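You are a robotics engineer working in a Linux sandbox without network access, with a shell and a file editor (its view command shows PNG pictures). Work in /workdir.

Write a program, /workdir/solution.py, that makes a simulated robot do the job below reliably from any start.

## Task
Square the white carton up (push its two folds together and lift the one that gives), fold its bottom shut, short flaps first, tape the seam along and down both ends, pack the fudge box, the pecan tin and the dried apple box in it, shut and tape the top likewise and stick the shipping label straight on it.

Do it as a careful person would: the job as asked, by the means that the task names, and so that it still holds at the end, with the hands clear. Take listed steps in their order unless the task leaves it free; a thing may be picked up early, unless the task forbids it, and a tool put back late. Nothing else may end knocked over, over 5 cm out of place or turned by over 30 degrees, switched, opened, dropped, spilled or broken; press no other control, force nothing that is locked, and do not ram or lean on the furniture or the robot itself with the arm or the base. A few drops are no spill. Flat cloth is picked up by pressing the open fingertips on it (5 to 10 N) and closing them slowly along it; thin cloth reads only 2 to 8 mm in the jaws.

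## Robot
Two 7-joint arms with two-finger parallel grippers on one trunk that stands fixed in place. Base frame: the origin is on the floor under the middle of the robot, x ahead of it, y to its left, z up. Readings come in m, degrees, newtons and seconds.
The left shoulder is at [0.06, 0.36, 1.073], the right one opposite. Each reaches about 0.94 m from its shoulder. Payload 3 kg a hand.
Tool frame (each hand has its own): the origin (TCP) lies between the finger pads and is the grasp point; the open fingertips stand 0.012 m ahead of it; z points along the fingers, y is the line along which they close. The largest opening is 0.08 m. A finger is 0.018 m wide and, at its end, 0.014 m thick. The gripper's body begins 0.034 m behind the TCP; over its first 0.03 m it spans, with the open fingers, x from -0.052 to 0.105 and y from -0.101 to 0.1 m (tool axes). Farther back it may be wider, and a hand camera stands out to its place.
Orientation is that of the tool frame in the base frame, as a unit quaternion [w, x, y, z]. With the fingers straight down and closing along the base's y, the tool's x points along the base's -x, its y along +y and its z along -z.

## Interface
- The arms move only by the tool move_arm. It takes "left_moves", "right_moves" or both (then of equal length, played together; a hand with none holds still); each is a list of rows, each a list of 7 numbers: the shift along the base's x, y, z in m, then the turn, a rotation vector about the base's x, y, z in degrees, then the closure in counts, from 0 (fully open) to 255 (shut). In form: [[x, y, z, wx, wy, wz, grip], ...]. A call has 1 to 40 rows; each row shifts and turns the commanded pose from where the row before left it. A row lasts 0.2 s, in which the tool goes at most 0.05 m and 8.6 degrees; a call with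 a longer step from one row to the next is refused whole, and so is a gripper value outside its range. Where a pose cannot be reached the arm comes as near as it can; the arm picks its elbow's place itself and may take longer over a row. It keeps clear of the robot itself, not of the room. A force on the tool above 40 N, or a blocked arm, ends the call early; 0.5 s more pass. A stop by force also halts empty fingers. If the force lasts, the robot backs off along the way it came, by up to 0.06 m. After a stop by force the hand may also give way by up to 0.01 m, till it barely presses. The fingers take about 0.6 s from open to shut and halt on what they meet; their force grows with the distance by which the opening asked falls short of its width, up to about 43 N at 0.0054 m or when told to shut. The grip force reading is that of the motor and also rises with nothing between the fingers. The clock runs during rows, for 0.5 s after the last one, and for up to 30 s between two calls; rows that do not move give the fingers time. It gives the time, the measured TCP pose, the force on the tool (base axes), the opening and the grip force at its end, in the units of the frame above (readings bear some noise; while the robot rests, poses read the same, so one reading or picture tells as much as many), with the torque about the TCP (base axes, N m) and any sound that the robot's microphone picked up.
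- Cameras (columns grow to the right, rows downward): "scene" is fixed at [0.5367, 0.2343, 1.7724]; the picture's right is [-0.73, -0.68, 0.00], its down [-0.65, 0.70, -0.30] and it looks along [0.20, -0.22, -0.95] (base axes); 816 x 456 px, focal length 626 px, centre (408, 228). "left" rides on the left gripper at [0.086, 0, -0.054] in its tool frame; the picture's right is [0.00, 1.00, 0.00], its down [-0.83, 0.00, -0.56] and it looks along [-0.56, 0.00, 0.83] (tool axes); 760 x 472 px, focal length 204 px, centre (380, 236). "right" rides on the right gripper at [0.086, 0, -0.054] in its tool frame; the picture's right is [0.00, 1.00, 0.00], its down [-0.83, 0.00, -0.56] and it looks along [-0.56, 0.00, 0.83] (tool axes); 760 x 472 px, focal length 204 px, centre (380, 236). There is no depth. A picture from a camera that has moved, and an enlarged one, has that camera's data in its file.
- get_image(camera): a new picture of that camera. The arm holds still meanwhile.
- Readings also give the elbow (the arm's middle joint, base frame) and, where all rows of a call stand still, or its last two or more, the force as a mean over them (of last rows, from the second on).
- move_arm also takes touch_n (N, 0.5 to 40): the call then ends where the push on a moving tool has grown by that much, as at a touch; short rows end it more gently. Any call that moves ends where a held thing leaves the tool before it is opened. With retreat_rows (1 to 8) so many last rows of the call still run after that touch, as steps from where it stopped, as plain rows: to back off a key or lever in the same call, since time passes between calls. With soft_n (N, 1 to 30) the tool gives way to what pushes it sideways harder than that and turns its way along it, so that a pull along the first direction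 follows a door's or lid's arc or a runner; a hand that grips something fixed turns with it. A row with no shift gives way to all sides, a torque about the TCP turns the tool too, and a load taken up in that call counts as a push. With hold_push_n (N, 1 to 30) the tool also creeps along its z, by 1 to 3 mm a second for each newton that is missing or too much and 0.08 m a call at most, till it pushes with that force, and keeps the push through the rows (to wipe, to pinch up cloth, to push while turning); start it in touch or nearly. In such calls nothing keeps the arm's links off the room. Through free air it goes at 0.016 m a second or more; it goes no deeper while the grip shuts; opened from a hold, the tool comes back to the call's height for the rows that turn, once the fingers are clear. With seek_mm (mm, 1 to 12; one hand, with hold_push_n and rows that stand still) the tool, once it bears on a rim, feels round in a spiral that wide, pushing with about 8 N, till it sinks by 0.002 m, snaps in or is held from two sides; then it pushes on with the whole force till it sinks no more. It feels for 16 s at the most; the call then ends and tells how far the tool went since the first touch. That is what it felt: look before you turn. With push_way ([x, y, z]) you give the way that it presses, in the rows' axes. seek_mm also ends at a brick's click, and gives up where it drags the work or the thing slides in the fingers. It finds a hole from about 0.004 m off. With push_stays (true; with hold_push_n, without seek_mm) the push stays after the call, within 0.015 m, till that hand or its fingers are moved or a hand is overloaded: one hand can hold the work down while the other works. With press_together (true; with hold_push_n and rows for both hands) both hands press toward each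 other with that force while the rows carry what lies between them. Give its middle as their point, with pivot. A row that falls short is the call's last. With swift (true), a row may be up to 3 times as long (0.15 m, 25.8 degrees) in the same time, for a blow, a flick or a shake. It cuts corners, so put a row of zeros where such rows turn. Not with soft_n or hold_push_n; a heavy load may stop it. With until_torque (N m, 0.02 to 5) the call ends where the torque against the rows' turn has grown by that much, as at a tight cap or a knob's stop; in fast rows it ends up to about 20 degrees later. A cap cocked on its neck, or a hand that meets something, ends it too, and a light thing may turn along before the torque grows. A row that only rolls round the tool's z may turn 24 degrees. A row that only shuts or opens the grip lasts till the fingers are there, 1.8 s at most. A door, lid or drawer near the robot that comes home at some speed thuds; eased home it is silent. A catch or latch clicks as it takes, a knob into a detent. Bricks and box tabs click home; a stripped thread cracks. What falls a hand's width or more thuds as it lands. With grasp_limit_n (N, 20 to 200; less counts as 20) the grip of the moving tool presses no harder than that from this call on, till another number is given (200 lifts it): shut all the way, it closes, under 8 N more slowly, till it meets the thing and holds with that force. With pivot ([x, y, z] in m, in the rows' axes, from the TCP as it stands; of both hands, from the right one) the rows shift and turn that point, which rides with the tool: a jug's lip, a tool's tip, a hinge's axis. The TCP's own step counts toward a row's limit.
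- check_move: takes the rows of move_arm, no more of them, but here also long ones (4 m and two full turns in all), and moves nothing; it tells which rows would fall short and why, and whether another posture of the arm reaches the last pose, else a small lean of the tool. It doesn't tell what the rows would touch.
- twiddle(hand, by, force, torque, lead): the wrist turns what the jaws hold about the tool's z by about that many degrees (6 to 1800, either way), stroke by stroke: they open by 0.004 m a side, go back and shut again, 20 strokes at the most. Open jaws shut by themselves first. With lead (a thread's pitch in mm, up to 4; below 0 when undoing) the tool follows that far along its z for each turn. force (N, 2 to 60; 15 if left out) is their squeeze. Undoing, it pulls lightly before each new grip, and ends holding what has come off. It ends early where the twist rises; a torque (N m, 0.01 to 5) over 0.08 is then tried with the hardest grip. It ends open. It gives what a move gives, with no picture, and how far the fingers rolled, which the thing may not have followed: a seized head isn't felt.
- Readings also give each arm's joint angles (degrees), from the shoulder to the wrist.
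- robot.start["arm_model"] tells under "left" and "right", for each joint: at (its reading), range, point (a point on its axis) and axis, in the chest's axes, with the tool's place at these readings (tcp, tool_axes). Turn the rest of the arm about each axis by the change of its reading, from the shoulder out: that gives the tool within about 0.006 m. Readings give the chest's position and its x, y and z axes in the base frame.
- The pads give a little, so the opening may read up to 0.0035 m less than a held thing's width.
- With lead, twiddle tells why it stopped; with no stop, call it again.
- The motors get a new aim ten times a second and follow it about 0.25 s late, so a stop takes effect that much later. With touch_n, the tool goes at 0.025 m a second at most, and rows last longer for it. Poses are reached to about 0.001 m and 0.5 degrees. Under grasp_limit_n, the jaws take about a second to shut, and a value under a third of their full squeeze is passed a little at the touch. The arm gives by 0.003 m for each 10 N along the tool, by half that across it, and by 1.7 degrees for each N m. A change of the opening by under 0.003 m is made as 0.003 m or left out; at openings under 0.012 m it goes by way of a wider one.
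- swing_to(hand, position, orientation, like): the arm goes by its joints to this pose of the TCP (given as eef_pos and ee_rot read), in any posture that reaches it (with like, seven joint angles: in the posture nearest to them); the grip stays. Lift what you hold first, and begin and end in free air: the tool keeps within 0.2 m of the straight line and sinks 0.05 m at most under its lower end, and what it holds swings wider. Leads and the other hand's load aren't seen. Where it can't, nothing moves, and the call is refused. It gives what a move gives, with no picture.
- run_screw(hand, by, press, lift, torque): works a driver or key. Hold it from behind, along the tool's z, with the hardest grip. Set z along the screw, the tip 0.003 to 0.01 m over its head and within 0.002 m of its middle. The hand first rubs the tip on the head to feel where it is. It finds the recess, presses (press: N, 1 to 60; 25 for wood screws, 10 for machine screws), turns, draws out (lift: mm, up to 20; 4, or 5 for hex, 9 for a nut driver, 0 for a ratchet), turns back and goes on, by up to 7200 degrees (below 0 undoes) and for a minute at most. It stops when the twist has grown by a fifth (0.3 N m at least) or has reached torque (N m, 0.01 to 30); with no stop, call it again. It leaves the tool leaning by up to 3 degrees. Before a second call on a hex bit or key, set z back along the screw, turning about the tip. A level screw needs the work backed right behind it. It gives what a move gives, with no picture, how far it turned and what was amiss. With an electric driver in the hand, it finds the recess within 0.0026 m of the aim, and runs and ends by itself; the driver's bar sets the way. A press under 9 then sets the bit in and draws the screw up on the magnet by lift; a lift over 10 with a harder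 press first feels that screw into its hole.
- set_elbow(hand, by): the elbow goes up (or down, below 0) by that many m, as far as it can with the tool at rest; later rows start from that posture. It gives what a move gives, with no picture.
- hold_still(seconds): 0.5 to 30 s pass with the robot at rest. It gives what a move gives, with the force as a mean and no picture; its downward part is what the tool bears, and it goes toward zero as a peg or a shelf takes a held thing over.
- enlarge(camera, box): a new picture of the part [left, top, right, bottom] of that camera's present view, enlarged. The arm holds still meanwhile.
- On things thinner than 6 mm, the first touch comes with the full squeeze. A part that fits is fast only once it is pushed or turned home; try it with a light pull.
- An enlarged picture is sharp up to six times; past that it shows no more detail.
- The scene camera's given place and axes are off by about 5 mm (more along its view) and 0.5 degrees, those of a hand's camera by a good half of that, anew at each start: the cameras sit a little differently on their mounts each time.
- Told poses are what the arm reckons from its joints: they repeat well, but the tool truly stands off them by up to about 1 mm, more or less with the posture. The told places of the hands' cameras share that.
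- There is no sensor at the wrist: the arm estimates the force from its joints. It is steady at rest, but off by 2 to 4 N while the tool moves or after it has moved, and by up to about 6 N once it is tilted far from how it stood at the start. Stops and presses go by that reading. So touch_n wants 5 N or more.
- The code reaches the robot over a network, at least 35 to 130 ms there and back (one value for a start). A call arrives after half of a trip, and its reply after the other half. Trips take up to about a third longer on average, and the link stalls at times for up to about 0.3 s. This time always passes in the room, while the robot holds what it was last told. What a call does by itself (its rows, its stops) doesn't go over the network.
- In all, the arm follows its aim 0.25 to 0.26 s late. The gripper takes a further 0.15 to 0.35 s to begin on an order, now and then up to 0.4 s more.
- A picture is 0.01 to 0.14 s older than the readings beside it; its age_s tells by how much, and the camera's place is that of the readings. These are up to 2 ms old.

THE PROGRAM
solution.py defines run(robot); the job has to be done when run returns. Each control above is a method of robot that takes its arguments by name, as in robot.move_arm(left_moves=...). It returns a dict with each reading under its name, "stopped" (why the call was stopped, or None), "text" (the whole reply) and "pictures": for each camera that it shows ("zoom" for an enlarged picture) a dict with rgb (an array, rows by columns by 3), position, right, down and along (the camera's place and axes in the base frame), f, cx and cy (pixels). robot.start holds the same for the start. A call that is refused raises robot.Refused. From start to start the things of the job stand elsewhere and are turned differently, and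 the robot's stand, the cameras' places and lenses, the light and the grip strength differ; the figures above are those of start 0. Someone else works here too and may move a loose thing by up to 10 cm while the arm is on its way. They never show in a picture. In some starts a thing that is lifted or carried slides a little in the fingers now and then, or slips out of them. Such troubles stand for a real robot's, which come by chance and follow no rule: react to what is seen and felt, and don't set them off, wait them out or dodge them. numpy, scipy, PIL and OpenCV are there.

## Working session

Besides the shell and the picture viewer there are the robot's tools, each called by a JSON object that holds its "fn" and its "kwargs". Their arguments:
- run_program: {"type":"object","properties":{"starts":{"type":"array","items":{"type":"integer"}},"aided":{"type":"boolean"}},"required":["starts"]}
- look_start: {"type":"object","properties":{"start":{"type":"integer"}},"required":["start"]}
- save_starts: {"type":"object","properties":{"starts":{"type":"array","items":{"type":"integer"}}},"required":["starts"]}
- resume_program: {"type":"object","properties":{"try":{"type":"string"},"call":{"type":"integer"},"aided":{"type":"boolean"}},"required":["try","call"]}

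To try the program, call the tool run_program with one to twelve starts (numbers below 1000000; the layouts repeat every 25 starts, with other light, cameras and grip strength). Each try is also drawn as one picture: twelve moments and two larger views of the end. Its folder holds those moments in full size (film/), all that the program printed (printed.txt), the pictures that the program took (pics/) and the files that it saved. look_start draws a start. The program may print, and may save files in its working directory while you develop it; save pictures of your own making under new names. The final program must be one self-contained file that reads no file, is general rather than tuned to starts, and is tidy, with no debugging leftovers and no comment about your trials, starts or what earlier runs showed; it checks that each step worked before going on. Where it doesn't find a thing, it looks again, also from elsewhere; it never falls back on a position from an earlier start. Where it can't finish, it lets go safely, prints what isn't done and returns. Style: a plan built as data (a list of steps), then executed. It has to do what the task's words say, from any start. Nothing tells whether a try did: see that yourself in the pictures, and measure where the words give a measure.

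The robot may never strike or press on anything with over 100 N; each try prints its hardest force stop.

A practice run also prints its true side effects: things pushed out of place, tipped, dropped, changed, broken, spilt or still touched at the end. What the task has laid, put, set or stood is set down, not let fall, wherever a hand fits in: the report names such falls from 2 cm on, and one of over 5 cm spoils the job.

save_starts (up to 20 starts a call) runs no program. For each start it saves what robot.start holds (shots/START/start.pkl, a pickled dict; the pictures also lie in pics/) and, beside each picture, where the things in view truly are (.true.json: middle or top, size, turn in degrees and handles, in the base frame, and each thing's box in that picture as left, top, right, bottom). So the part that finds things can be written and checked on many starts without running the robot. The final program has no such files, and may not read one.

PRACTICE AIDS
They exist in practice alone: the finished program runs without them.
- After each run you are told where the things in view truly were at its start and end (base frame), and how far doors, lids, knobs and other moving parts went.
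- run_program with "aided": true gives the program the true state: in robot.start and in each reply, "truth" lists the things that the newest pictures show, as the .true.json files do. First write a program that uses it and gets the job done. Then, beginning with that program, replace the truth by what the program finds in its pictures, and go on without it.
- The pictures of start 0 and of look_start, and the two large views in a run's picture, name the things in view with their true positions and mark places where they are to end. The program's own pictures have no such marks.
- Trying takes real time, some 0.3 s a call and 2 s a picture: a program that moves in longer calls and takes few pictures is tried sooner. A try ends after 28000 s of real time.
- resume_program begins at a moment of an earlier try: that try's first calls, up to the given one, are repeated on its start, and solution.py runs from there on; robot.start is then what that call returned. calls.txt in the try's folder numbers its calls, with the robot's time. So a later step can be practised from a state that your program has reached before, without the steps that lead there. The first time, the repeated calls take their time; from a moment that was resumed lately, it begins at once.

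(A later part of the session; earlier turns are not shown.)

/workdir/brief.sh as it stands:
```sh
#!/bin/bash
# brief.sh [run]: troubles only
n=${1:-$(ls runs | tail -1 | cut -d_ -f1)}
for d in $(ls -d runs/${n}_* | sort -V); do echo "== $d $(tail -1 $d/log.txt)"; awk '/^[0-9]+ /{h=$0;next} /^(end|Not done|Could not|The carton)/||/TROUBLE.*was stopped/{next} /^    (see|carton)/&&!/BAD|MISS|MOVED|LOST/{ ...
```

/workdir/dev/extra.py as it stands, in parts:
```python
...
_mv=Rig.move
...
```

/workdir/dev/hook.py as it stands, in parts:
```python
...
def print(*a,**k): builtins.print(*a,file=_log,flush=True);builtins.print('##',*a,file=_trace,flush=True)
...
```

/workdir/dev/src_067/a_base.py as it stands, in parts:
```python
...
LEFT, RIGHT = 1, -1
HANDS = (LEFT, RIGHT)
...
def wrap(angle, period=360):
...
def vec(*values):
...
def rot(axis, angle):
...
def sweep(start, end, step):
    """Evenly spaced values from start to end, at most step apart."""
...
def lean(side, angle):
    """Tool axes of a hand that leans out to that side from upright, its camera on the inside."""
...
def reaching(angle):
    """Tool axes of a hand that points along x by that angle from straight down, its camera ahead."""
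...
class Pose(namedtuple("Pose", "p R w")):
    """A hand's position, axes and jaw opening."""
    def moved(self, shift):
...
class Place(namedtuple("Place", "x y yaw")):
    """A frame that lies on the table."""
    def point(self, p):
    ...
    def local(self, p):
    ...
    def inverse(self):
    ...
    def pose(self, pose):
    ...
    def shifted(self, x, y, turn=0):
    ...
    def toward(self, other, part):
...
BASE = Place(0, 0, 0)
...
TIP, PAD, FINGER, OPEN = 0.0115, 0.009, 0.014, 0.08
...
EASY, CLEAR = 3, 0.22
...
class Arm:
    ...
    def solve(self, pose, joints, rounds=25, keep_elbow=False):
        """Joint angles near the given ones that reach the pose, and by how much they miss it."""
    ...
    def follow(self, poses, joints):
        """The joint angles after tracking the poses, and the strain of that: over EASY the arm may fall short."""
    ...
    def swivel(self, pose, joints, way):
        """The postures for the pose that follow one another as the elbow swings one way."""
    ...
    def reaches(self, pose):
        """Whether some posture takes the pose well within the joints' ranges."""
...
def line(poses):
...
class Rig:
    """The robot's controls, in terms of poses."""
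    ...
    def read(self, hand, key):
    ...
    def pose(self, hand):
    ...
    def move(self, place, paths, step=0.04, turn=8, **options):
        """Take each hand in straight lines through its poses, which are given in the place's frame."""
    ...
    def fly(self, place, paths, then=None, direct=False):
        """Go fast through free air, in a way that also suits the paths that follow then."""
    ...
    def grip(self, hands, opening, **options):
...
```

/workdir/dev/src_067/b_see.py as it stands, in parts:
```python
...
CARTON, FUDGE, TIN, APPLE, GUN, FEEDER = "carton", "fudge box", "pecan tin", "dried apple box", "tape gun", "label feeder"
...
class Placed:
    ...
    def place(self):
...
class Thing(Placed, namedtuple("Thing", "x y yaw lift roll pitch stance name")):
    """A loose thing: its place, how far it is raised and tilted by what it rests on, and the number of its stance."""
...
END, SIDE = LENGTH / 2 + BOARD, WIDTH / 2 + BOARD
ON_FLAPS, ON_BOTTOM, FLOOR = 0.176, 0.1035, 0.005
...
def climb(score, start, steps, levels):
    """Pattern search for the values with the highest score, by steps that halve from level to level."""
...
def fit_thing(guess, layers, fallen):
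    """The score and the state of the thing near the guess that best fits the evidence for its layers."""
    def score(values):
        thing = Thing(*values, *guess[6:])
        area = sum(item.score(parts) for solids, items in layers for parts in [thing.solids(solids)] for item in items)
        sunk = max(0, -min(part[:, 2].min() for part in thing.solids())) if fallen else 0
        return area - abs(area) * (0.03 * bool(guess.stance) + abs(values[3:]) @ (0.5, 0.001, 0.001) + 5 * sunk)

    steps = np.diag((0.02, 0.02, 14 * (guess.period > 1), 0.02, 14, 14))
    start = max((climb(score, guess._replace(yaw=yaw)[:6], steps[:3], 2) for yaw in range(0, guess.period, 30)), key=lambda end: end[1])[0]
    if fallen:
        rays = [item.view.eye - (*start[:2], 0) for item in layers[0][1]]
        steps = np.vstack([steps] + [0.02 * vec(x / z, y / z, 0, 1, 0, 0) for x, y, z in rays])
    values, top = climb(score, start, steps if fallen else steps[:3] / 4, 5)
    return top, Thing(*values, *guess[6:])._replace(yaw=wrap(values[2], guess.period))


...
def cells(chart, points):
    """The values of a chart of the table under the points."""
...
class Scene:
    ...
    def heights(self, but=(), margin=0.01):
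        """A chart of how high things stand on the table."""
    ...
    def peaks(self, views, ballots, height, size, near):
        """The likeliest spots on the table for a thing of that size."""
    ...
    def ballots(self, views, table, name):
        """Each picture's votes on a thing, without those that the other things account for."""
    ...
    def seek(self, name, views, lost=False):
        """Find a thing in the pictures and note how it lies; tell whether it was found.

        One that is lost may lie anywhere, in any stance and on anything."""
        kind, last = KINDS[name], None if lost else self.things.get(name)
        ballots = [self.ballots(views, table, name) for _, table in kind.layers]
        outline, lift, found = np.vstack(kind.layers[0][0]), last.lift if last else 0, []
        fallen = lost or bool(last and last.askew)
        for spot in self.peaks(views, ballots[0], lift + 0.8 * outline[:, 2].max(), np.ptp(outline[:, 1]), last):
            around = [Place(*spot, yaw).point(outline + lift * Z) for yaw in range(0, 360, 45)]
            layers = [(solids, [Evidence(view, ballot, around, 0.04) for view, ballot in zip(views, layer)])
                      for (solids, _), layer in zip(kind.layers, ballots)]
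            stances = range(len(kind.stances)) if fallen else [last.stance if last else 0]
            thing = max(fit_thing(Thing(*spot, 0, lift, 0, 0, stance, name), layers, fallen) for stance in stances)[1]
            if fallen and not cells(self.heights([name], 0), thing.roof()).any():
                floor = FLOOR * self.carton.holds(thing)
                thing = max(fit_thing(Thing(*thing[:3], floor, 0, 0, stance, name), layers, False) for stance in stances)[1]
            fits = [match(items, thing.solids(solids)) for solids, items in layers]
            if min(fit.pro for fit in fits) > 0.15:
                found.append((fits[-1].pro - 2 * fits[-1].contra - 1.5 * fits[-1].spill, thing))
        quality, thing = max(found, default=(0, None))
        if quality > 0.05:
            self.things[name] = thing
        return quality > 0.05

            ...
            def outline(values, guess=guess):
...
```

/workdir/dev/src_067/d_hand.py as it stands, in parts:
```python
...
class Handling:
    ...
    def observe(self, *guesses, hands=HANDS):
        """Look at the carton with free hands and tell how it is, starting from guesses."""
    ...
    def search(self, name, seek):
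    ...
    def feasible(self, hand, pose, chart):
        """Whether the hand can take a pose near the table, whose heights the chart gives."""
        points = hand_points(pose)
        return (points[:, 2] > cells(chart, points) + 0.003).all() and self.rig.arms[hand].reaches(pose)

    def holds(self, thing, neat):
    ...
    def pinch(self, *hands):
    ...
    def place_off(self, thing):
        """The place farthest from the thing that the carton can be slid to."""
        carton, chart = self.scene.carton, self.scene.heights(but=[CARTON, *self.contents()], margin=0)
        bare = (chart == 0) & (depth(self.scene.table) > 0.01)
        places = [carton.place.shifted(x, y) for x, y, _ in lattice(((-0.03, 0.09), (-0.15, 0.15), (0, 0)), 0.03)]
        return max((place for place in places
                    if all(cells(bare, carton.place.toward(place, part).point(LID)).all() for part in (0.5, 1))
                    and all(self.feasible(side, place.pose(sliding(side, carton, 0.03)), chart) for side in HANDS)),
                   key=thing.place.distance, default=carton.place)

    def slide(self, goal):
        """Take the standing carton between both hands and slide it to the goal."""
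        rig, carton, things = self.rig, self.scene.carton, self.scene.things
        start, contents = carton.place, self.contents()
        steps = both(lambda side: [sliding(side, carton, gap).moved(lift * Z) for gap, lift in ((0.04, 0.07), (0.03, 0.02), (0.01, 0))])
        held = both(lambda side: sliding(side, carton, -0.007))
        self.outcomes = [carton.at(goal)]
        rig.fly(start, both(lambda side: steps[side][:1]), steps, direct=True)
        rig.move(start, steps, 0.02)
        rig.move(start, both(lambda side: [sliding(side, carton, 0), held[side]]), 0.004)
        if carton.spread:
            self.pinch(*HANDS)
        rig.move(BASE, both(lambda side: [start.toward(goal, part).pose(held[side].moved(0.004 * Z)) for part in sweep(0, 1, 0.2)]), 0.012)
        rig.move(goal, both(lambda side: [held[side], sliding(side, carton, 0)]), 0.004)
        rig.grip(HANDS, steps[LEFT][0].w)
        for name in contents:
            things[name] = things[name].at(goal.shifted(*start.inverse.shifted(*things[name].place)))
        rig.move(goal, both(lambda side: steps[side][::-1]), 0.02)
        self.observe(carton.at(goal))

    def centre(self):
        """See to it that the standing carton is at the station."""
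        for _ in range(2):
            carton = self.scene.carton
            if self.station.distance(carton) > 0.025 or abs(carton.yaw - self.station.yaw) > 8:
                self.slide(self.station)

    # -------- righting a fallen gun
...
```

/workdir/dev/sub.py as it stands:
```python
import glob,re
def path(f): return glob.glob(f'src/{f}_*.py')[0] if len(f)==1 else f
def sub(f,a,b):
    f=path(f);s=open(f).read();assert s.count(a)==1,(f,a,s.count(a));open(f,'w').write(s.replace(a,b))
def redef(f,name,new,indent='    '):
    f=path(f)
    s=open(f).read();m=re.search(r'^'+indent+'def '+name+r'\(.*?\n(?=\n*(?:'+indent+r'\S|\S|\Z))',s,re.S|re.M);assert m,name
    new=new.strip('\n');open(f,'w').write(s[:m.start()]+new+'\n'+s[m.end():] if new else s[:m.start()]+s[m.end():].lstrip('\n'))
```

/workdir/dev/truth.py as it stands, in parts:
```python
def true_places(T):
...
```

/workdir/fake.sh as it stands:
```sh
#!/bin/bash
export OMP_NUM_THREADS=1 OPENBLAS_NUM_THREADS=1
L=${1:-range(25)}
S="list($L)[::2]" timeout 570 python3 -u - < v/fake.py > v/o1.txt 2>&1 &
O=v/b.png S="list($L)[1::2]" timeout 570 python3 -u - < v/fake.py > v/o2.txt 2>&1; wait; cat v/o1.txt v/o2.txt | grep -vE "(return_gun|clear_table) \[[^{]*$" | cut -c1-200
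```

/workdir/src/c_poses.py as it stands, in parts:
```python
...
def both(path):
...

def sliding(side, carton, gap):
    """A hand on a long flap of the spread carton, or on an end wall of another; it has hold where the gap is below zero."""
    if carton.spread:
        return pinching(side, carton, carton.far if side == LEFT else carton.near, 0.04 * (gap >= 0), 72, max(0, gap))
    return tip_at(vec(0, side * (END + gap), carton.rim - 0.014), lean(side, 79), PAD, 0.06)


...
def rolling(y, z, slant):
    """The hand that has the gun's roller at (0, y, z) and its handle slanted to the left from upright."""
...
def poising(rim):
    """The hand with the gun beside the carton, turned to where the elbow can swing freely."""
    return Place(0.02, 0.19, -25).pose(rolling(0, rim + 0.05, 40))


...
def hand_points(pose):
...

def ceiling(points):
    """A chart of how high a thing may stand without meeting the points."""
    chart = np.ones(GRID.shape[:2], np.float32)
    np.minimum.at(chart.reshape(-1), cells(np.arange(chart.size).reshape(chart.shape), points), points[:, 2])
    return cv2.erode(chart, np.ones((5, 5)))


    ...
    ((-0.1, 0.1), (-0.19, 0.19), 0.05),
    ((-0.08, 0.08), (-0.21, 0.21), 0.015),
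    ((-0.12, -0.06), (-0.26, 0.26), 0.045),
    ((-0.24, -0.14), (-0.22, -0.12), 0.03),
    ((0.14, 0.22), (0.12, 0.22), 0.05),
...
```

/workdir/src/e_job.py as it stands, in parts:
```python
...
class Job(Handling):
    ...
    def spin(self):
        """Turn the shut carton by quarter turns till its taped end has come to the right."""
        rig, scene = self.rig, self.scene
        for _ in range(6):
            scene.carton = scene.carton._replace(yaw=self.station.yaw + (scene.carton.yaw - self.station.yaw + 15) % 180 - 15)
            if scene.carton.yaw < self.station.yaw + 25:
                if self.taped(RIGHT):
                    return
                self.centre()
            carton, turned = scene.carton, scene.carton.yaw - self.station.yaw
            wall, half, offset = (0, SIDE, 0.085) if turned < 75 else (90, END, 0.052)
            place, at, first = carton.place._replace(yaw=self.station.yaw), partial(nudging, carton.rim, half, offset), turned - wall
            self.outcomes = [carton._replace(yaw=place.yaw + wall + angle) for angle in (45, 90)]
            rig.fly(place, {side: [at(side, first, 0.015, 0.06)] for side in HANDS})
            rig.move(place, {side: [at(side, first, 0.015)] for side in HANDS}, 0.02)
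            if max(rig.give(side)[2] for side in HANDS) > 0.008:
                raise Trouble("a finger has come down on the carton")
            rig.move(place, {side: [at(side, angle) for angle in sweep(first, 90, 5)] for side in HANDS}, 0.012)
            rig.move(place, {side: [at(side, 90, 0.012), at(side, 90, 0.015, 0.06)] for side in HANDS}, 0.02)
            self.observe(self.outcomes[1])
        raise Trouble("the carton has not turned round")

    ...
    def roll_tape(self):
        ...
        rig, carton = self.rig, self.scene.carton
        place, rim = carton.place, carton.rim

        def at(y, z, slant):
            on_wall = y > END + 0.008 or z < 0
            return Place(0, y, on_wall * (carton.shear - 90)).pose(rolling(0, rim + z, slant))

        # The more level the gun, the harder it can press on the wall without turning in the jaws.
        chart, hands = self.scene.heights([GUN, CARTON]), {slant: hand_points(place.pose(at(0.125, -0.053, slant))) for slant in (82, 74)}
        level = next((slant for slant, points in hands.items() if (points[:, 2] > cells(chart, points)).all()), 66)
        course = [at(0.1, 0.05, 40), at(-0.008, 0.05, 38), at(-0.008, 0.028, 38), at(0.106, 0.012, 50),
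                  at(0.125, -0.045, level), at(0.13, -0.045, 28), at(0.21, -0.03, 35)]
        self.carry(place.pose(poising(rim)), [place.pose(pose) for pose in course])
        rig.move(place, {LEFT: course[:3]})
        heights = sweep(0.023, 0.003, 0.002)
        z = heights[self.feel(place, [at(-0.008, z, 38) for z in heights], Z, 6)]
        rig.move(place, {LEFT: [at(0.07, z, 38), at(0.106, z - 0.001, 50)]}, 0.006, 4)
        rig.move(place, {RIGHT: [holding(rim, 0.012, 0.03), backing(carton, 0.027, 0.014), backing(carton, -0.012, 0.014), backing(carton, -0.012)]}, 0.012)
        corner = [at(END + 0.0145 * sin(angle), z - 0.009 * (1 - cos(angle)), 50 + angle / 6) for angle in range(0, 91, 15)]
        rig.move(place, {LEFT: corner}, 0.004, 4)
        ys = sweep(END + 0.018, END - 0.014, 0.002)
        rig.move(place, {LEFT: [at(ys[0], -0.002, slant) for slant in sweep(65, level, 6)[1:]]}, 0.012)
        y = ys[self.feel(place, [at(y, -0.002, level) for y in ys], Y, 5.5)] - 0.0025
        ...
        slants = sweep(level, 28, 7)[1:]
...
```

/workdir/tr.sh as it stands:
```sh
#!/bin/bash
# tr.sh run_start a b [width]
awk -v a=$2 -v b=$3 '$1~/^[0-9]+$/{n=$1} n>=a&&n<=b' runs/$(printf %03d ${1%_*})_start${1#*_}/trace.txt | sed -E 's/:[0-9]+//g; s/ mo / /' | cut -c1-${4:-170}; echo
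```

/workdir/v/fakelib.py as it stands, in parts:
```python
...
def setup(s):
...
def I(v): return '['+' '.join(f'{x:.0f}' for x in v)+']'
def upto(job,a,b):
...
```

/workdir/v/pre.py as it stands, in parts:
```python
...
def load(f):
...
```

View /workdir/v/a.png

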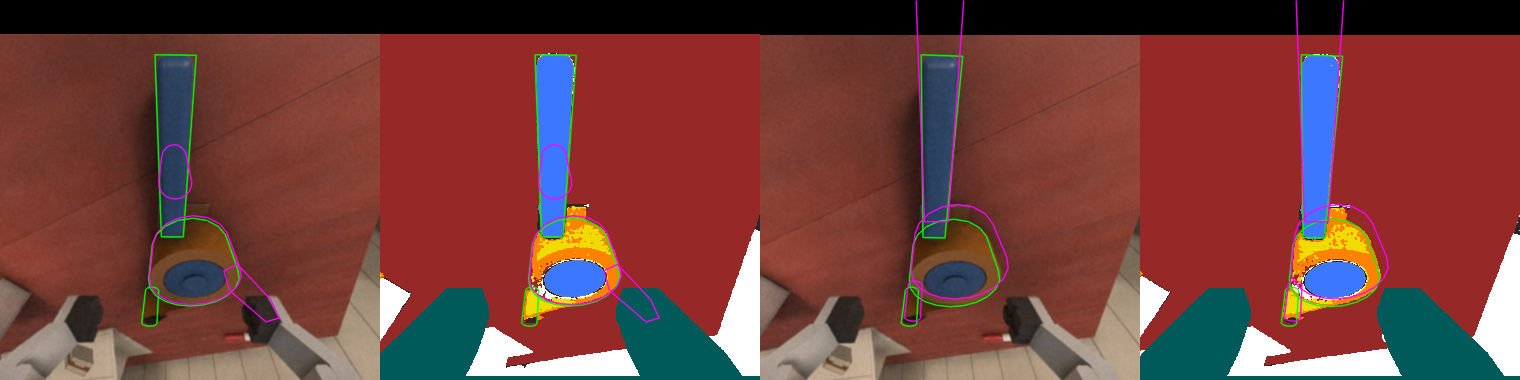

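```bash
cd /workdir && sed -n '1,19p' src/b_see.py | cut -c1-200; sed -n '/def table_light/,/def shows/p' src/b_see.py | cut -c1-200
```

```text
# ---------------------------------------------------------------- the things

WHITE, RED, PURPLE, BLUE, GREEN, YELLOW, ORANGE, SLATE, DARK, HIDDEN = range(10)
TAPE = (YELLOW, ORANGE)
TABLE_HUE = (0.6, -0.12)
# A colour's hue is (log red/green, log blue/green).
HUES = [(WHITE, (0.02, -0.05)), (RED, TABLE_HUE), (PURPLE, (0.47, 0.6)), (BLUE, (-0.3, 0.4)), (GREEN, (-0.5, -0.5)),
        (YELLOW, (0.3, -1.1)), (YELLOW, (0.15, -0.75)), (ORANGE, (0.5, -0.75)), (SLATE, (-0.11, 0.15))]


def votes(pro, neutral=()):
    """For each colour, how it speaks for a thing being at a pixel."""
    table = -np.ones(HIDDEN + 1, np.float32)
    table[[HIDDEN, *neutral]] = 0
    table[list(pro)] = 1
    return table

    def table_light(self):
        """The colour cast and the brightness that the red table top shows."""
        seen = ~self.hidden[::4, ::4]
        hues, bright = self.hues()[::4, ::4][seen], self.rgb[::4, ::4, 0][seen]
        reddish = abs(hues[:, 1] - TABLE_HUE[1]) < 0.35
        table = reddish & (hues[:, 0] > np.percentile(hues[reddish, 0], 95) - 0.2)
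        return np.median(hues[table], axis=0) - TABLE_HUE, np.median(bright[table])

    def sort_colours(self, cast, brightness):
        ticks = (np.arange(128) - 63.5) / 32
        gaps = [np.add.outer((ticks - red) ** 2, (ticks - blue) ** 2) for _, (red, blue) in HUES]
        nearest = np.array([colour for colour, _ in HUES], np.uint8)[np.argmin(gaps, axis=0)]
        index = np.clip((self.hues() - np.float32(cast)) * 32 + 64, 0, 127).astype(np.uint8)
        self.colours = nearest[index[..., 0], index[..., 1]]
        self.colours[(self.colours == WHITE) & (self.rgb[..., 1] < 0.55 * brightness)] = DARK
        self.colours[(self.colours == SLATE) & (self.rgb[..., 1] > 0.9 * brightness)] = WHITE
        self.colours[self.hidden] = HIDDEN

    def project(self, points):
        seen = (points - self.eye) @ self.axes.T
        return self.centre + self.focal * seen[..., :2] / np.maximum(seen[..., 2:], 0.02)

    def draw(self, mask, solids, corner=(0, 0)):
        for points in solids:
            outline = cv2.convexHull(np.rint((self.project(points) - corner) * 16).astype(np.int32))
            cv2.fillConvexPoly(mask, outline, 1, shift=4)
        return mask

    def cover(self, solids, margin=0):
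        """The pixels that the solids cover."""
        ahead = [points for points in solids if ((points - self.eye) @ self.axes[2]).max() > 0.02]
        mask = self.draw(np.zeros(self.rgb.shape[:2], np.uint8), ahead)
        return cv2.dilate(mask, np.ones((2 * margin + 1,) * 2)) > 0

    def sample(self, image, points, outside=0):
        """The image's values where a grid of points shows."""
        return cv2.remap(image, self.project(points).astype(np.float32), None, cv2.INTER_NEAREST,
                         borderMode=cv2.BORDER_CONSTANT, borderValue=outside)

    def shows(self, colours, points):
```

```bash
cd /workdir && cat > /tmp/e.py <<'EOF'
exec(open('dev/sub.py').read())
sub('b','''    start = max((climb(score, guess._replace(yaw=yaw)[:6], steps[:3], 2) for yaw in range(0, guess.period, 30)), key=lambda end: end[1])[0]
''','''    ends = [climb(score, guess._replace(yaw=guess.yaw + turn)[:6], steps[:3], 2) for turn in range(0, guess.period, 30)]
    start = max(ends, key=lambda end: end[1])[0]
    steps[:2, :2] = steps[:2, :2] @ rot(Z, -start[2])[:2, :2]
''')
sub('b','''        for spot in self.peaks(views, ballots[0], lift + 0.8 * outline[:, 2].max(), np.ptp(outline[:, 1]), last):
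''','''        spots = self.peaks(views, ballots[0], lift + 0.8 * outline[:, 2].max(), np.ptp(outline[:, 1]), last)
        for spot in spots + ([last[:2]] if last and name == GUN else []):
''')
sub('b','''fit_thing(Thing(*spot, 0, lift, 0, 0, stance, name)''','''fit_thing(Thing(*spot, last.yaw if last else 0, lift, 0, 0, stance, name)''')
EOF
python3 - < /tmp/e.py
cat > v/refit.py <<'EOF'
exec(open('v/pre.py').read())
E={};t0=time.time();n=0
for f in sorted(glob.glob(os.environ.get('G','runs/067_*/see_*.pk'))):
    if 'carton' in f or 'flat' in f: continue
    step,sc,V,args,T=load(f);name=args[0];P=true_places(T).get(name)
    if P is None: continue
    ok=sc.seek(name,V,lost=len(V)>2);n+=1;p=sc.things.get(name)
    e=np.r_[P.local(p.place.point((0,0,0)))[:2]*1000,wrap(p.yaw-P.yaw,p.period)] if ok else np.ones(3)*99
    if abs(e).max()>7: print(f,len(V),I(e),np.array(p[3:7]))
    else: E.setdefault(name,[]).append(e)
for k,v in E.items(): print(k,len(v),np.mean(v,0).round(1),np.std(v,0).round(1))
print(n,time.time()-t0)
EOF
cat > /tmp/t.py <<'EOF'
exec(open('v/fakelib.py').read())
for s in (14,7):
    job,f,sc=setup(s);upto(job,1,18)
    lim=Rig.limber
    def l(self,hand,poses):
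        arm, joints, start = self.arms[hand], self.joints(hand), self.aim[hand]
        if job.held and len(poses)>5:
            path=line([start,*poses]);print(s,start.p,I(joints),len(poses),'now %.1f'%arm.follow(path,joints)[1])
            if start.p[2]>CLEAR:
              for way in(1,-1): print('   ',' '.join(f'{q[0]:.0f}/{q[2]:.0f}:{arm.follow(path,q)[1]:.1f}' for q in arm.swivel(start,joints,way)))
        lim(self,hand,poses)
    Rig.limber=l;upto(job,18,19);print(f.notes);Rig.limber=lim
EOF
export OMP_NUM_THREADS=1 OPENBLAS_NUM_THREADS=1
python3 - < v/refit.py > /tmp/o1 2>&1 & python3 - < /tmp/t.py | cut -c1-250; wait; cat /tmp/o1
```

```text
14 [0.718 0.5   0.055] [-34 43 23 108 35 16 91] 26 now 238.7
14 [0.687 0.378 0.325] [-20 7 9 124 92 50 -81] 7 now 22.3
    -30/19:22.3 -40/30:22.3 -50/41:22.3 -60/52:22.3 -70/62:2.1 -78/72:1.9 -83/79:33.6 -86/84:33.6 -87/88:238.7 -88/89:238.7 -88/90:238.7 -88/90:238.7
    -9/-2:22.3 1/-13:22.3 11/-24:22.3 22/-34:22.3 32/-45:22.3 42/-56:27.2 51/-66:30.1 58/-75:1.9 62/-82:1.6 64/-87:1.9 65/-91:2.2 64/-94:2.2
14 [0.617 0.389 0.254] [84 4 -88 140 144 31 -112] 17 now 0.0
    78/-82:0.0 67/-72:0.0 57/-61:0.0 46/-50:0.0 35/-40:0.0 25/-29:0.0 14/-19:0.0 4/-8:0.0 -7/3:0.0 -18/13:0.0 -28/24:0.0 -39/35:0.0
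    86/-91:0.0 87/-91:0.0 87/-92:0.0 87/-92:0.0 87/-92:0.0 87/-91:0.0 87/-91:0.0 87/-90:0.6 88/-89:1.8 88/-89:1.8 88/-89:1.8 88/-89:1.8
{'swl': [87.0, '[-20 7 9 124 92 50 -81]', 'carry:11<roll_tape:14<tape_half:8'], 'jumpl': [78.826, '[-147 3 162 130 162 14 -123]', 'roll_tape:15<tape_half:8'], 'missl': [0.016, '[-144 1 162 127 162 12 -121] 0.354', 'roll_tape:15<tape_half:8']}
7 [0.802 0.57  0.055] [-27 57 11 77 31 38 91] 26 now 10.0
7 [0.677 0.472 0.325] [-94 34 83 125 62 26 -72] 7 now 10.0
    -95/87:196.5 -96/88:196.5 -97/89:196.5 -97/89:196.5 -97/88:196.5 -98/88:196.5 -98/87:196.5 -98/87:196.5 -98/87:196.5 -98/88:196.5 -97/90:196.5 -97/92:196.5
    -91/78:10.0 -86/71:10.0 -79/62:1.3 -69/51:12.8 -60/41:11.7 -49/30:11.0 -39/19:10.8 -29/8:10.4 -19/-2:9.9 -8/-13:9.3 2/-24:9.2 12/-35:9.0
7 [0.606 0.476 0.254] [-118 -2 103 139 137 32 -111] 19 now 2.2
    
    -108/94:2.2 -105/90:2.2 -104/89:2.2 -104/88:2.2 -104/88:2.2 -104/88:2.2 -104/88:2.2 -104/89:2.2 -104/90:2.0 -104/91:1.8 -104/91:1.9 -104/91:1.9
{'jumpl': [46.956, '[-98 34 97 128 133 4 -128]', 'roll_tape:15<tape_half:8'], 'missl': [0.006, '[-152 3 162 130 162 14 -123] 0.367', 'roll_tape:15<tape_half:8'], 'swl': [93.0, '[-61 34 45 99 41 78 61]', 'go_home:8<observe:3<tape_half:10']}
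dried apple box 38 [ 0.2 -0.   0.1] [1.6 1.2 0.5]
fudge box 47 [ 0.  -0.2  0.1] [1.6 1.1 0.8]
label feeder 18 [-0.8 -0.1  0.4] [1.3 1.4 0.5]
pecan tin 41 [-0.  1. -0.] [2.2 2.4 0.1]
tape gun 101 [-1.3  0.4  0.2] [1.6 1.3 0.6]
245 151.8068904876709
```

```bash
cd /workdir && cat > /tmp/t.py <<'EOF'
exec(open('v/fakelib.py').read())
job,f,sc=setup(0);arm=job.rig.arms[LEFT]
ST=[Place(.63,.095,0),Place(.645,.185,5),Place(.69,.11,0),Place(.595,.22,0),Place(.665,.045,-5),Place(.62,.375,5)]
def scan(gx,tilt,s0,rim=ON_BOTTOM):
    global GUN_GRASP
    GUN_GRASP=Pose(vec(gx,-.0256,.035),reaching(tilt),.06);out=[]
    at=lambda y,z,s:Place(0,y,0).pose(rolling(0,rim+z,s))
    course=[at(.1,.05,s0+2),at(.05,.05,s0),at(-.008,.05,s0),at(-.008,.012,s0),at(.03,.012,s0),at(.07,.012,s0),at(.106,.012,max(50,s0)),at(.125,0,66),at(.125,0,82),at(.125,-.045,82),at(.125,-.045,55),at(.13,-.045,28),at(.21,-.03,35)]
    for st in ST:
        start=st.pose(poising(rim));q0=arm.solve(start,vec(-20,7,9,124,92,50,-81),80)[0];path=line([start]+[st.pose(p) for p in course])
        Q=arm.swivel(start,q0,1)[:8][::-2]+[q0]+arm.swivel(start,q0,-1)[1:10:2]
        out.append(''.join((lambda s:'.' if s<1.5 else 'o' if s<3 else 'x' if s<20 else '#')(arm.follow(path,q)[1]) for q in Q))
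    print(gx,tilt,s0,round(rim,2),*out,flush=True)
for a in eval(os.environ['A']): scan(*a)
EOF
export OMP_NUM_THREADS=1 OPENBLAS_NUM_THREADS=1
A="[(-.095,30,38),(-.084,30,38),(-.084,30,25),(-.084,30,31),(-.084,30,45),(-.084,30,52),(-.084,30,60)]" python3 - < /tmp/t.py > /tmp/o1 2>&1 & A="[(-.084,20,38),(-.084,10,38),(-.084,20,50),(-.084,30,38,ON_FLAPS),(-.084,30,45,ON_FLAPS),(-.084,30,52,ON_FLAPS)]" python3 - < /tmp/t.py; wait; cat /tmp/o1;  for s in 101 102 104 110 115 118 119 122 123; do grep "feel" runs/067_start$s/trace.txt | awk -F'[][]' '{split($2,p," "); if(p[3]>296&&p[3]<312&&!d++) printf "%s [%s] | ", $2, $6}'; done
```

```text
-0.084 20 38 0.1 #xxxxxxxxx #oooxxxxoo #xxxxxxooo #ooooxxxoo ##xxxxxxxx .x........
-0.084 10 38 0.1 ########## ########## ########## ########## ########## oxoooooooo
-0.084 20 50 0.1 ########## ########## ########## oo.......o ########## .x........
-0.084 30 38 0.18 #...oxxxx. o.....ooo. x.oooo.... o......... #.ooooo... ..........
-0.084 30 45 0.18 o....oooo. .......... #.o....... .......... #.oo...... ..........
-0.084 30 52 0.18 o......o.. .......... #......... .......... #oo....... ..........
-0.095 30 38 0.1 #.ooxxxx.. xo.oxxxx.. #xxoooo..o oo........ #xxxooo..o o#........
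-0.084 30 38 0.1 ##xxxxxx.. xooxxxxx.. #xxxooo..o oo........ #xxxxooo.o o#........
-0.084 30 25 0.1 #.xxxxxx.. #o.ooxxx.. #xxxxooo.o #o..oooo.. #xxxxooo.o x#........
-0.084 30 31 0.1 #.xxxxxx.. #oooxxxx.. #xxxxooo.o oo....oo.. #xxxxxoo.o x#........
-0.084 30 45 0.1 xxxxxxxx.. oo..oooo.. #ooooo...o .o........ #oooooo..o o#........
-0.084 30 52 0.1 xoxxooooo. .o........ #ooo.....o .o........ #oooo....o o#........
-0.084 30 60 0.1 x.xxoooo.. oo........ #ooo.....o .o........ #oooo....o o.........
665 220 310 [16 5 -2 124 156 16 -118] | 615 276 310 [-59 -14 68 138 144 27 -96] | 673 215 311 [-37 10 51 120 164 13 -132] | 659 216 310 [-84 -24 98 126 153 21 -90] | 652 254 310 [-60 5 71 128 145 18 -114] | 653 307 310 [-85 -24 90 132 149 24 -89] | 663 218 309 [-44 10 58 122 164 14 -133] | 608 294 310 [-5 -7 13 138 149 21 -111] | 678 191 310 [94 37 -80 123 150 22 -75] | 
```

```bash
cd /workdir && cat > /tmp/t.py <<'EOF'
import glob,re,numpy as np
for d in sorted(glob.glob('runs/067_*')):
    t=open(d+'/log.txt').read().split('\n');out=[]
    for k in ('7 turn','19 turn'):
        i=next((i for i,l in enumerate(t) if l.startswith(k)),None)
        if i is None: continue
        P=[next(l for l in t[:i][::-1] if l.startswith('    carton'))]
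        for l in t[i+1:]:
            if not l.startswith(' '): break
            if l.startswith('    carton'): P.append(l)
        P=np.array([[float(x) for x in re.search(r'\[(.*?)\]',l)[1].split()] for l in P])
        out.append(' '.join(f'({1000*a[0]:.0f} {1000*a[1]:.0f} {b%180:.0f})' for a,b in zip(np.diff(P,axis=0),P[1:,2])))
    print(d[-3:],' | '.join(out))
EOF
python3 - < /tmp/t.py; ./tr.sh 67_123 434 438 260;  ./tr.sh 67_123 459 470 230; grep -c "slide" runs/067_*/trace.txt | tr '\n' ' '
```

```text
100 (-2 0 90) (4 1 1) | (8 -1 89) (18 0 177)
101 (0 -2 90) (-4 -1 3) | (8 -2 91) (0 -2 178)
102 (6 2 91) (5 2 4) | (10 1 91) (9 0 178)
104 (-7 -2 90) (-9 -3 2) | (13 -3 90) (0 -4 177)
110 (-4 -2 95) (2 0 7) | (14 0 95) (20 1 2)
111 
115 (0 1 85) (-2 2 177) | (14 -3 85) (14 -2 170)
118 (-2 0 94) (1 2 8) | (-17 0 95) (-68 -14 163) (-11 -4 2)
119 (-6 -3 90) (-3 -1 2) | (8 -2 90) (-5 -2 177)
121 (3 0 85) (0 1 178) | (11 0 84) (13 -1 169)
122 (-1 2 90) (-4 -1 2) | (10 0 90) (7 -2 177)
123 (-3 -1 94) (3 -2 7) | (11 -1 95) (46 12 162) (5 1 3)
435 811s slide<centre |l p[747 274 153] w59.9 F[3 -4 -3] q[-34 56 34 87 55 70 50] |r p[767 -56 153] w59.9 F[-1 -4 -0] q[-6 61 25 72 66 67 54] 
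436 813s slide<centre |l p[750 245 84] w59.9 F[3 -5 -3] q[-30 64 33 83 55 67 46] |r p[765 -26 84] w59.9 F[-0 -2 -1] q[-2 71 25 64 66 65 52] 
##    ! 436 813s slide<centre |l p[750 245 84] w59.9 F[3 -5 -3] q[-30 64 33 83 55 67 46] |r p[765 -26 84] w59.9 F[-0 -2 -1] q[-2 71 25 64 66 65 52] stopped in row 6 (right hand): the arm was blocked; the commanded pose is now the measured one
##    TROUBLE 436 Trouble('a move was stopped (stopped in row 6 (right hand): the arm was blocked; the commanded pose is now the measured one)')
## Could not tape the other half of the top: a move was stopped (stopped in row 6 (right hand): the arm was blocked; the commanded pose is now the measured one).
438 814s let_go |l p[750 245 84] w80.1 F[3 -5 -3] q[-30 64 33 83 55 67 46] 

459 842s slide<centre |l p[749 273 154] w59.9 F[3 -4 -3] q[-34 57 34 86 54 71 50] |r p[765 -59 153] w59.9 F[-1 0 2] q[-8 61 27 74 65 66 53] 
460 844s slide<centre |l p[750 245 83] w59.9 F[2 -4 -2] q[-30 65 33 82 54 68 47] |r p[764 -28 84] w59.9 F[-1 -1 -0] q[-4 71 26 66 65 64 51] 
461 846s slide<centre |l p[753 236 83] w60.2 F[4 7 -3] q[-29 65 33 82 55 66 47] |r p[763 -18 83] w60.5 F[-4 -12 0] q[-3 72 26 64 64 64 52] 
462 848s slide<centre |l p[715 231 85] w59.9 F[4 -5 -4] q[-33 59 35 94 59 61 41] |r p[732 -24 84] w59.9 F[0 -2 0] q[-6 66 27 75 66 63 47] 
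##    ! 462 848s slide<centre |l p[715 231 85] w59.9 F[4 -5 -4] q[-33 59 35 94 59 61 41] |r p[732 -24 84] w59.9 F[0 -2 0] q[-6 66 27 75 66 63 47] stopped in row 9 (right hand): the arm was blocked (hand on something outside); the 
##    TROUBLE 462 Trouble('a move was stopped (stopped in row 9 (right hand): the arm was blocked (hand on something outside); the commanded pose is now the measured one)')
## Could not tape the other half of the top: a move was stopped (stopped in row 9 (right hand): the arm was blocked (hand on something outside); the commanded pose is now the measured one).
464 850s let_go |l p[715 231 85] w80.1 F[4 -6 -4] q[-33 59 35 94 59 62 41] 
465 851s let_go |l p[711 275 94] w80.1 F[3 -6 -2] q[-36 57 33 95 57 66 42] 
466 852s let_go |l p[710 275 300] w80.1 F[4 -4 -4] q[-42 34 39 102 63 72 55] 
467 854s let_go |r p[731 -23 84] w80.1 F[-0 -3 1] q[-6 66 27 75 66 63 47] 
468 855s let_go |r p[732 -35 88] w80.1 F[-1 -2 -1] q[-7 65 27 76 66 63 47] 
##    ! 468 855s let_go |r p[732 -35 88] w80.1 F[-1 -2 -1] q[-7 65 27 76 66 63 47] stopped in row 3 (right hand): the arm was blocked; the commanded pose is now the measured one
469 857s let_go |l p[711 275 300] w80.1 F[4 -4 -4] q[-42 34 39 102 63 72 55] |r p[731 -36 300] w80.1 F[-1 -2 -2] q[-11 42 31 86 68 66 60] 
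470 858s travel<go_home |l p[728 353 300] w80.1 F[4 -4 -2] q[-40 34 32 93 50 75 62] |r p[652 -155 300] w80.1 F[-0 -1 2] q[-20 21 27 109 62 70 57] 
##     carton 472 [0.721 0.103 3.08 ] [93 90 90 90 90]  err [-0 -1 0 -0 -0 -0 0 0] [0.65 0.01 0.02] 
## 20 tape the other half of the top @472 858s

runs/067_start100/trace.txt:7 runs/067_start101/trace.txt:0 runs/067_start102/trace.txt:0 runs/067_start104/trace.txt:7 runs/067_start110/trace.txt:7 runs/067_start111/trace.txt:7 runs/067_start115/trace.txt:7 runs/067_start118/trace.txt:7 runs/067_start119/trace.txt:0 runs/067_start121/trace.txt:7 runs/067_start122/trace.txt:0 runs/067_start123/trace.txt:11 
```

```bash
cd /workdir && cat > /tmp/e.py <<'EOF'
exec(open('dev/sub.py').read())
sub('c','''def ceiling(points):''','''def clears(pose, chart, margin=0.003):
    """Whether the hand stays above the heights of the chart."""
    points = hand_points(pose)
    return (points[:, 2] > cells(chart, points) + margin).all()


def ceiling(points):''')
sub('d','''        points = hand_points(pose)
        return (points[:, 2] > cells(chart, points) + 0.003).all() and self.rig.arms[hand].reaches(pose)
''','''        return clears(pose, chart) and self.rig.arms[hand].reaches(pose)
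''')
sub('c','def sliding(side, carton, gap):','def sliding(side, carton, gap, tilt=79):')
sub('c','carton.rim - 0.014), lean(side, 79), PAD, 0.06)','carton.rim - 0.014), lean(side, tilt), PAD, 0.06)')
sub('c','''    ((-0.08, 0.08), (-0.21, 0.21), 0.015),
''','''    ((-0.08, 0.08), (-0.21, 0.21), 0.015),
    ((-0.06, 0.08), (-0.26, 0.26), 0.067),
''')
redef('d','slide','''
    def slide(self, goal):
        """Take the standing carton between both hands and slide it to the goal."""
        rig, carton, things = self.rig, self.scene.carton, self.scene.things
        start, contents = carton.place, self.contents()
        way, chart = [start.toward(goal, part) for part in sweep(0, 1, 0.2)], self.scene.heights(but=[CARTON, *contents])
        tilts = both(lambda side: next((tilt for tilt in (79, 70) if all(
            clears(place.pose(sliding(side, carton, 0.02, tilt)), chart, 0.015) for place in way)), 60))

        def poses(*gaps_and_lifts):
            return both(lambda side: [sliding(side, carton, gap, tilts[side]).moved(lift * Z) for gap, lift in gaps_and_lifts])

        steps, held = ((0.04, 0.07), (0.03, 0.02), (0.01, 0)), poses((-0.007, 0.004))
        self.outcomes = [carton.at(goal)]
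        rig.fly(start, poses(steps[0]), poses(*steps), direct=True)
        rig.move(start, poses(*steps), 0.02)
        rig.move(start, poses((0, 0), (-0.007, 0)), 0.004)
        if carton.spread:
            self.pinch(*HANDS)
        rig.move(BASE, both(lambda side: [place.pose(held[side][0]) for place in way]), 0.012)
        rig.move(goal, poses((-0.007, 0), (0, 0)), 0.004)
        rig.grip(HANDS, rig.aim[LEFT].w)
        for name in contents:
            things[name] = things[name].at(goal.shifted(*start.inverse.shifted(*things[name].place)))
        rig.move(goal, poses(*steps[::-1]), 0.02)
        self.observe(carton.at(goal))
''')
sub('d','sliding(side, carton, 0.03)), chart)','sliding(side, carton, 0.03, 70)), chart)')
sub('e','(90, END, 0.052)','(90, END, 0.042)')
sub('e','''        chart, hands = self.scene.heights([GUN, CARTON]), {slant: hand_points(place.pose(at(0.125, -0.053, slant))) for slant in (82, 74)}
        level = next((slant for slant, points in hands.items() if (points[:, 2] > cells(chart, points)).all()), 66)
        course = [at(0.1, 0.05, 40), at(-0.008, 0.05, 38), at(-0.008, 0.028, 38), at(0.106, 0.012, 50),
''','''        chart = self.scene.heights(but=[GUN, CARTON])
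        level = next((slant for slant in (82, 74) if clears(place.pose(at(0.125, -0.045, slant)), chart, 0.008)), 66)
        course = [at(0.1, 0.05, 48), at(-0.008, 0.05, 50), at(-0.008, 0.028, 50), at(0.106, 0.012, 50),
''')
sub('e','[at(-0.008, z, 38) for z in heights]','[at(-0.008, z, 50) for z in heights]')
sub('e','[at(0.07, z, 38), at(0.106, z - 0.001, 50)]}, 0.006, 4)','[at(0.106, z - 0.0005, 50)]}, 0.006)')
sub('c','rolling(0, rim + 0.05, 40))','rolling(0, rim + 0.06, 44))')
EOF
python3 - < /tmp/e.py; ./fake.sh | grep -v "^   t " | awk '/station/{st=$1; S=S" "$1":"$3$4$5$6; next} {print st, $0} END{print S}' | cut -c1-700 ; python3 mk.py truth=0 tol=15 fmax=32 first=6 last=8 run=67 s=111
```

```text
 0:[0.6750.1250.] 2:[0.6150.170.] 4:[0.670.130.] 6:[0.6550.160.] 8:[0.670.130.] 10:[0.680.1055.] 12:[0.6650.06-5. 14:[0.630.0950.] 16:[0.650.1650.] 18:[0.660.1855.] 20:[0.6050.36-5. 22:[0.620.1950.] 24:[0.660.140.] 1:[0.6850.1450.] 3:[0.640.130.] 5:[0.670.1150.] 7:[0.6450.1855.] 9:[0.670.130.] 11:[0.690.110.] 13:[0.680.180.] 15:[0.670.130.] 17:[0.5950.220.] 19:[0.670.130.] 21:[0.6550.13-5. 23:[0.6750.0950.]
resume 067_start111 call 122
```

{"fn": "resume_program", "kwargs": {"try": "067_start111", "call": 122, "aided": true}}

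```text
start 111: the program ran to its end; ended at 459 s after 116 calls; force stops 0; side effects: none; picture: runs/068_start111/film.png
truly, at the start (base frame, m): fudge box middle [0.7, -0.147, 0.758], turned -40.0 degrees; white carton inside top [0.729, 0.366, 0.818], turned -104.0 degrees; pecan tin middle [0.871, 0.015, 0.771], turned -132.0 degrees; dried apple box middle [0.774, -0.266, 0.76], turned -175.0 degrees; shipping label middle [0.924, -0.132, 0.815], turned -98.0 degrees; white carton back bottom flap middle [0.65, 0.231, 0.751], turned to 0.0 degrees (shut 90.0, open 0.0); white carton front bottom flap middle [0.686, 0.377, 0.742], turned to 0.0 degrees (shut 90.0, open 0.0); white carton left bottom flap middle [0.698, 0.41, 0.748], turned to 0.0 degrees (shut 90.0, open 0.0); white carton right bottom flap middle [0.645, 0.196, 0.744], turned to -0.0 degrees (shut 90.0, open 0.0); white carton back wall middle [0.736, 0.21, 0.751], turned to 178.0 degrees (shut 90.0, open 0.0); white carton left wall middle [0.781, 0.389, 0.748], turned to 2.0 degrees (shut 90.0, open 0.0); white carton right wall middle [0.728, 0.175, 0.744], turned to 2.0 degrees (shut 90.0, open 0.0); white carton back top flap middle [0.823, 0.188, 0.751], turned to 0.0 degrees (shut 90.0, open 0.0); white carton front top flap middle [0.859, 0.334, 0.742], turned to 0.0 degrees (shut 90.0, open 0.0); white carton left top flap middle [0.863, 0.369, 0.748], turned to 0.0 degrees (shut 90.0, open 0.0); white carton right top flap middle [0.81, 0.155, 0.744], turned to -0.0 degrees (shut 90.0, open 0.0)
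truly, at the end (base frame, m): white carton middle [0.77, 0.045, 0.866], turned 93.0 degrees; fudge box middle [0.701, -0.409, 0.758], turned -40.0 degrees; white carton inside top [0.694, 0.041, 0.911], turned 93.0 degrees; pecan tin middle [0.659, -0.27, 0.771], turned -133.0 degrees; dried apple box middle [0.774, -0.266, 0.76], turned -175.0 degrees; shipping label middle [0.924, -0.132, 0.815], turned -98.0 degrees; white carton left bottom flap middle [0.698, -0.029, 0.913], turned to 90.0 degrees (shut 90.0, open 0.0); white carton right bottom flap middle [0.689, 0.118, 0.913], turned to 90.0 degrees (shut 90.0, open 0.0); white carton right wall middle [0.688, 0.156, 0.866], turned to 87.4 degrees (shut 90.0, open 0.0); white carton left wall middle [0.698, -0.067, 0.866], turned to 87.4 degrees (shut 90.0, open 0.0); white carton back bottom flap middle [0.655, 0.046, 0.917], turned to 90.3 degrees (shut 90.0, open 0.0); white carton front bottom flap middle [0.732, 0.043, 0.917], turned to 90.3 degrees (shut 90.0, open 0.0); white carton back wall middle [0.617, 0.044, 0.866], turned to 92.6 degrees (shut 90.0, open 0.0); white carton left top flap middle [0.698, -0.067, 0.782], turned to -0.1 degrees (shut 90.0, open 0.0); white carton right top flap middle [0.689, 0.156, 0.782], turned to 0.1 degrees (shut 90.0, open 0.0); white carton back top flap middle [0.617, 0.044, 0.778], turned to 0.6 degrees (shut 90.0, open 0.0)
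truly, parts that move: white carton back bottom flap turns from 90 (shut) to 0 (open) degrees: 0 at the start, -1.2 to 90.3 on the way, 90.3 at the end; white carton front bottom flap turns from 90 (shut) to 0 (open) degrees: 0 at the start, -4.5 to 90.3 on the way, 90.3 at the end; white carton left bottom flap turns from 90 (shut) to 0 (open) degrees: 0 at the start, 0 to 106.4 on the way, 90 at the end; white carton right bottom flap turns from 90 (shut) to 0 (open) degrees: -0 at the start, -0 to 107.1 on the way, 90 at the end; white carton back wall turns from 90 (shut) to 0 (open) degrees: 178 at the start, 86.8 to 178 on the way, 92.6 at the end; white carton left wall turns from 90 (shut) to 0 (open) degrees: 2 at the start, 2 to 93.2 on the way, 87.4 at the end; white carton right wall turns from 90 (shut) to 0 (open) degrees: 2 at the start, 2 to 93.2 on the way, 87.4 at the end; white carton back top flap turns from 90 (shut) to 0 (open) degrees: 0 at the start, 0 to 4.2 on the way, 0.6 at the end
```

```bash
cd /workdir && W=170 ./brief.sh 068; grep -E "roll_tape" runs/068_start111/trace.txt | sed -E 's/:[0-9]+//g; s/ mo / /; s/<tape_half//; s/<roll_tape//; s/ q\[[^]]*\]//g' | cut -c1-100 | sed -n '6,29p;35,60p'; ls runs/068_start111/see_*carton* | tail -1
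```

```text
== runs/068_start111 end @238 458s
08:05:56
147 286s feel |l p[682 169 343] w22.1 F[0 2 -3] |r p[702 -38 192] w30.4 F[-0 -0 23] 
148 287s feel |l p[683 169 342] w22.1 F[0 2 -0] |r p[702 -38 192] w30.4 F[-0 -0 23] 
149 288s feel |l p[682 169 340] w22.1 F[-0 2 2] |r p[702 -38 192] w30.4 F[0 -0 23] 
150 293s roll_tape |l p[674 283 339] w22.1 F[-1 1 2] |r p[702 -38 192] w30.4 F[-0 -0 23] 
151 296s roll_tape |r p[703 -81 162] w70.3 F[0 -1 2] 
152 300s roll_tape |l p[679 340 292] w22.1 F[0 2 -3] 
153 303s roll_tape |l p[677 370 235] w22.1 F[0 2 -5] 
154 304s feel |l p[677 370 235] w22.1 F[0 2 -5] 
155 306s feel |l p[678 367 236] w22.1 F[-0 2 -5] 
156 307s feel |l p[678 365 236] w22.1 F[0 3 -5] 
157 308s feel |l p[678 364 236] w22.1 F[0 5 -5] 
158 309s feel |l p[678 363 236] w22.1 F[0 6 -5] 
159 310s feel |l p[678 362 236] w22.1 F[-0 8 -4] 
160 313s roll_tape |l p[677 360 193] w22.4 F[1 8 -5] |r p[704 -83 136] w70.3 F[-1 -6 3] 
161 316s roll_tape |l p[680 237 322] w22.8 F[1 3 -3] |r p[704 -81 150] w70.3 F[0 -2 2] 
162 318s roll_tape |l p[677 281 321] w22.4 F[-1 -0 -3] |r p[705 -103 150] w70.3 F[1 -1 2] 
163 319s roll_tape |l p[674 343 327] w22.4 F[-1 0 -4] |r p[705 -108 234] w70.3 F[-0 -0 2] 
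205 400s roll_tape |l p[682 168 356] w22.1 F[0 2 -4] |r p[698 -41 192] w30.4 F[0 -0 22] 
206 401s feel |l p[682 168 351] w22.1 F[0 3 -4] |r p[698 -41 192] w30.4 F[0 -0 22] 
207 403s feel |l p[682 168 349] w22.1 F[0 2 -2] |r p[698 -41 192] w30.4 F[0 -0 22] 
208 404s feel |l p[681 168 347] w22.1 F[-0 2 -3] |r p[699 -41 192] w30.4 F[0 0 22] 
209 405s feel |l p[681 168 345] w22.1 F[-0 1 -3] |r p[698 -41 192] w30.4 F[0 -0 22] 
210 406s feel |l p[681 168 343] w22.1 F[0 1 -3] |r p[698 -41 192] w30.4 F[0 -0 22] 
211 407s feel |l p[681 168 342] w22.1 F[0 1 -1] |r p[698 -41 192] w30.4 F[0 0 22] 
217 424s roll_tape |l p[683 369 236] w22.1 F[-1 3 -4] 
218 425s feel |l p[683 369 236] w22.1 F[-0 3 -4] 
219 426s feel |l p[683 367 236] w22.1 F[0 3 -5] 
220 427s feel |l p[683 364 236] w22.1 F[1 2 -5] 
221 429s feel |l p[683 363 236] w22.1 F[1 3 -5] 
222 430s feel |l p[683 362 235] w22.1 F[1 4 -5] 
223 431s feel |l p[683 360 235] w22.1 F[1 6 -5] 
224 432s feel |l p[684 359 235] w22.1 F[1 7 -4] 
225 433s feel |l p[683 357 236] w22.1 F[0 9 -4] 
226 436s roll_tape |l p[684 354 193] w23.1 F[0 9 -4] |r p[698 -87 136] w70.3 F[0 -6 2] 
227 440s roll_tape |l p[683 232 322] w22.8 F[-0 4 -0] |r p[697 -85 150] w70.3 F[0 -3 1] 
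228 442s roll_tape |l p[681 278 321] w22.1 F[0 1 -3] |r p[698 -105 150] w70.3 F[0 -0 2] 
229 443s roll_tape |l p[680 342 326] w22.1 F[-1 1 -5] |r p[698 -110 236] w70.3 F[0 0 2] 
runs/068_start111/see_237_carton.pk
```

```bash
cd /workdir && python3 mk.py truth=0 tol=15 fmax=32 cap=1500 && cp -r src dev/src_069
```

```text
(no output)
```

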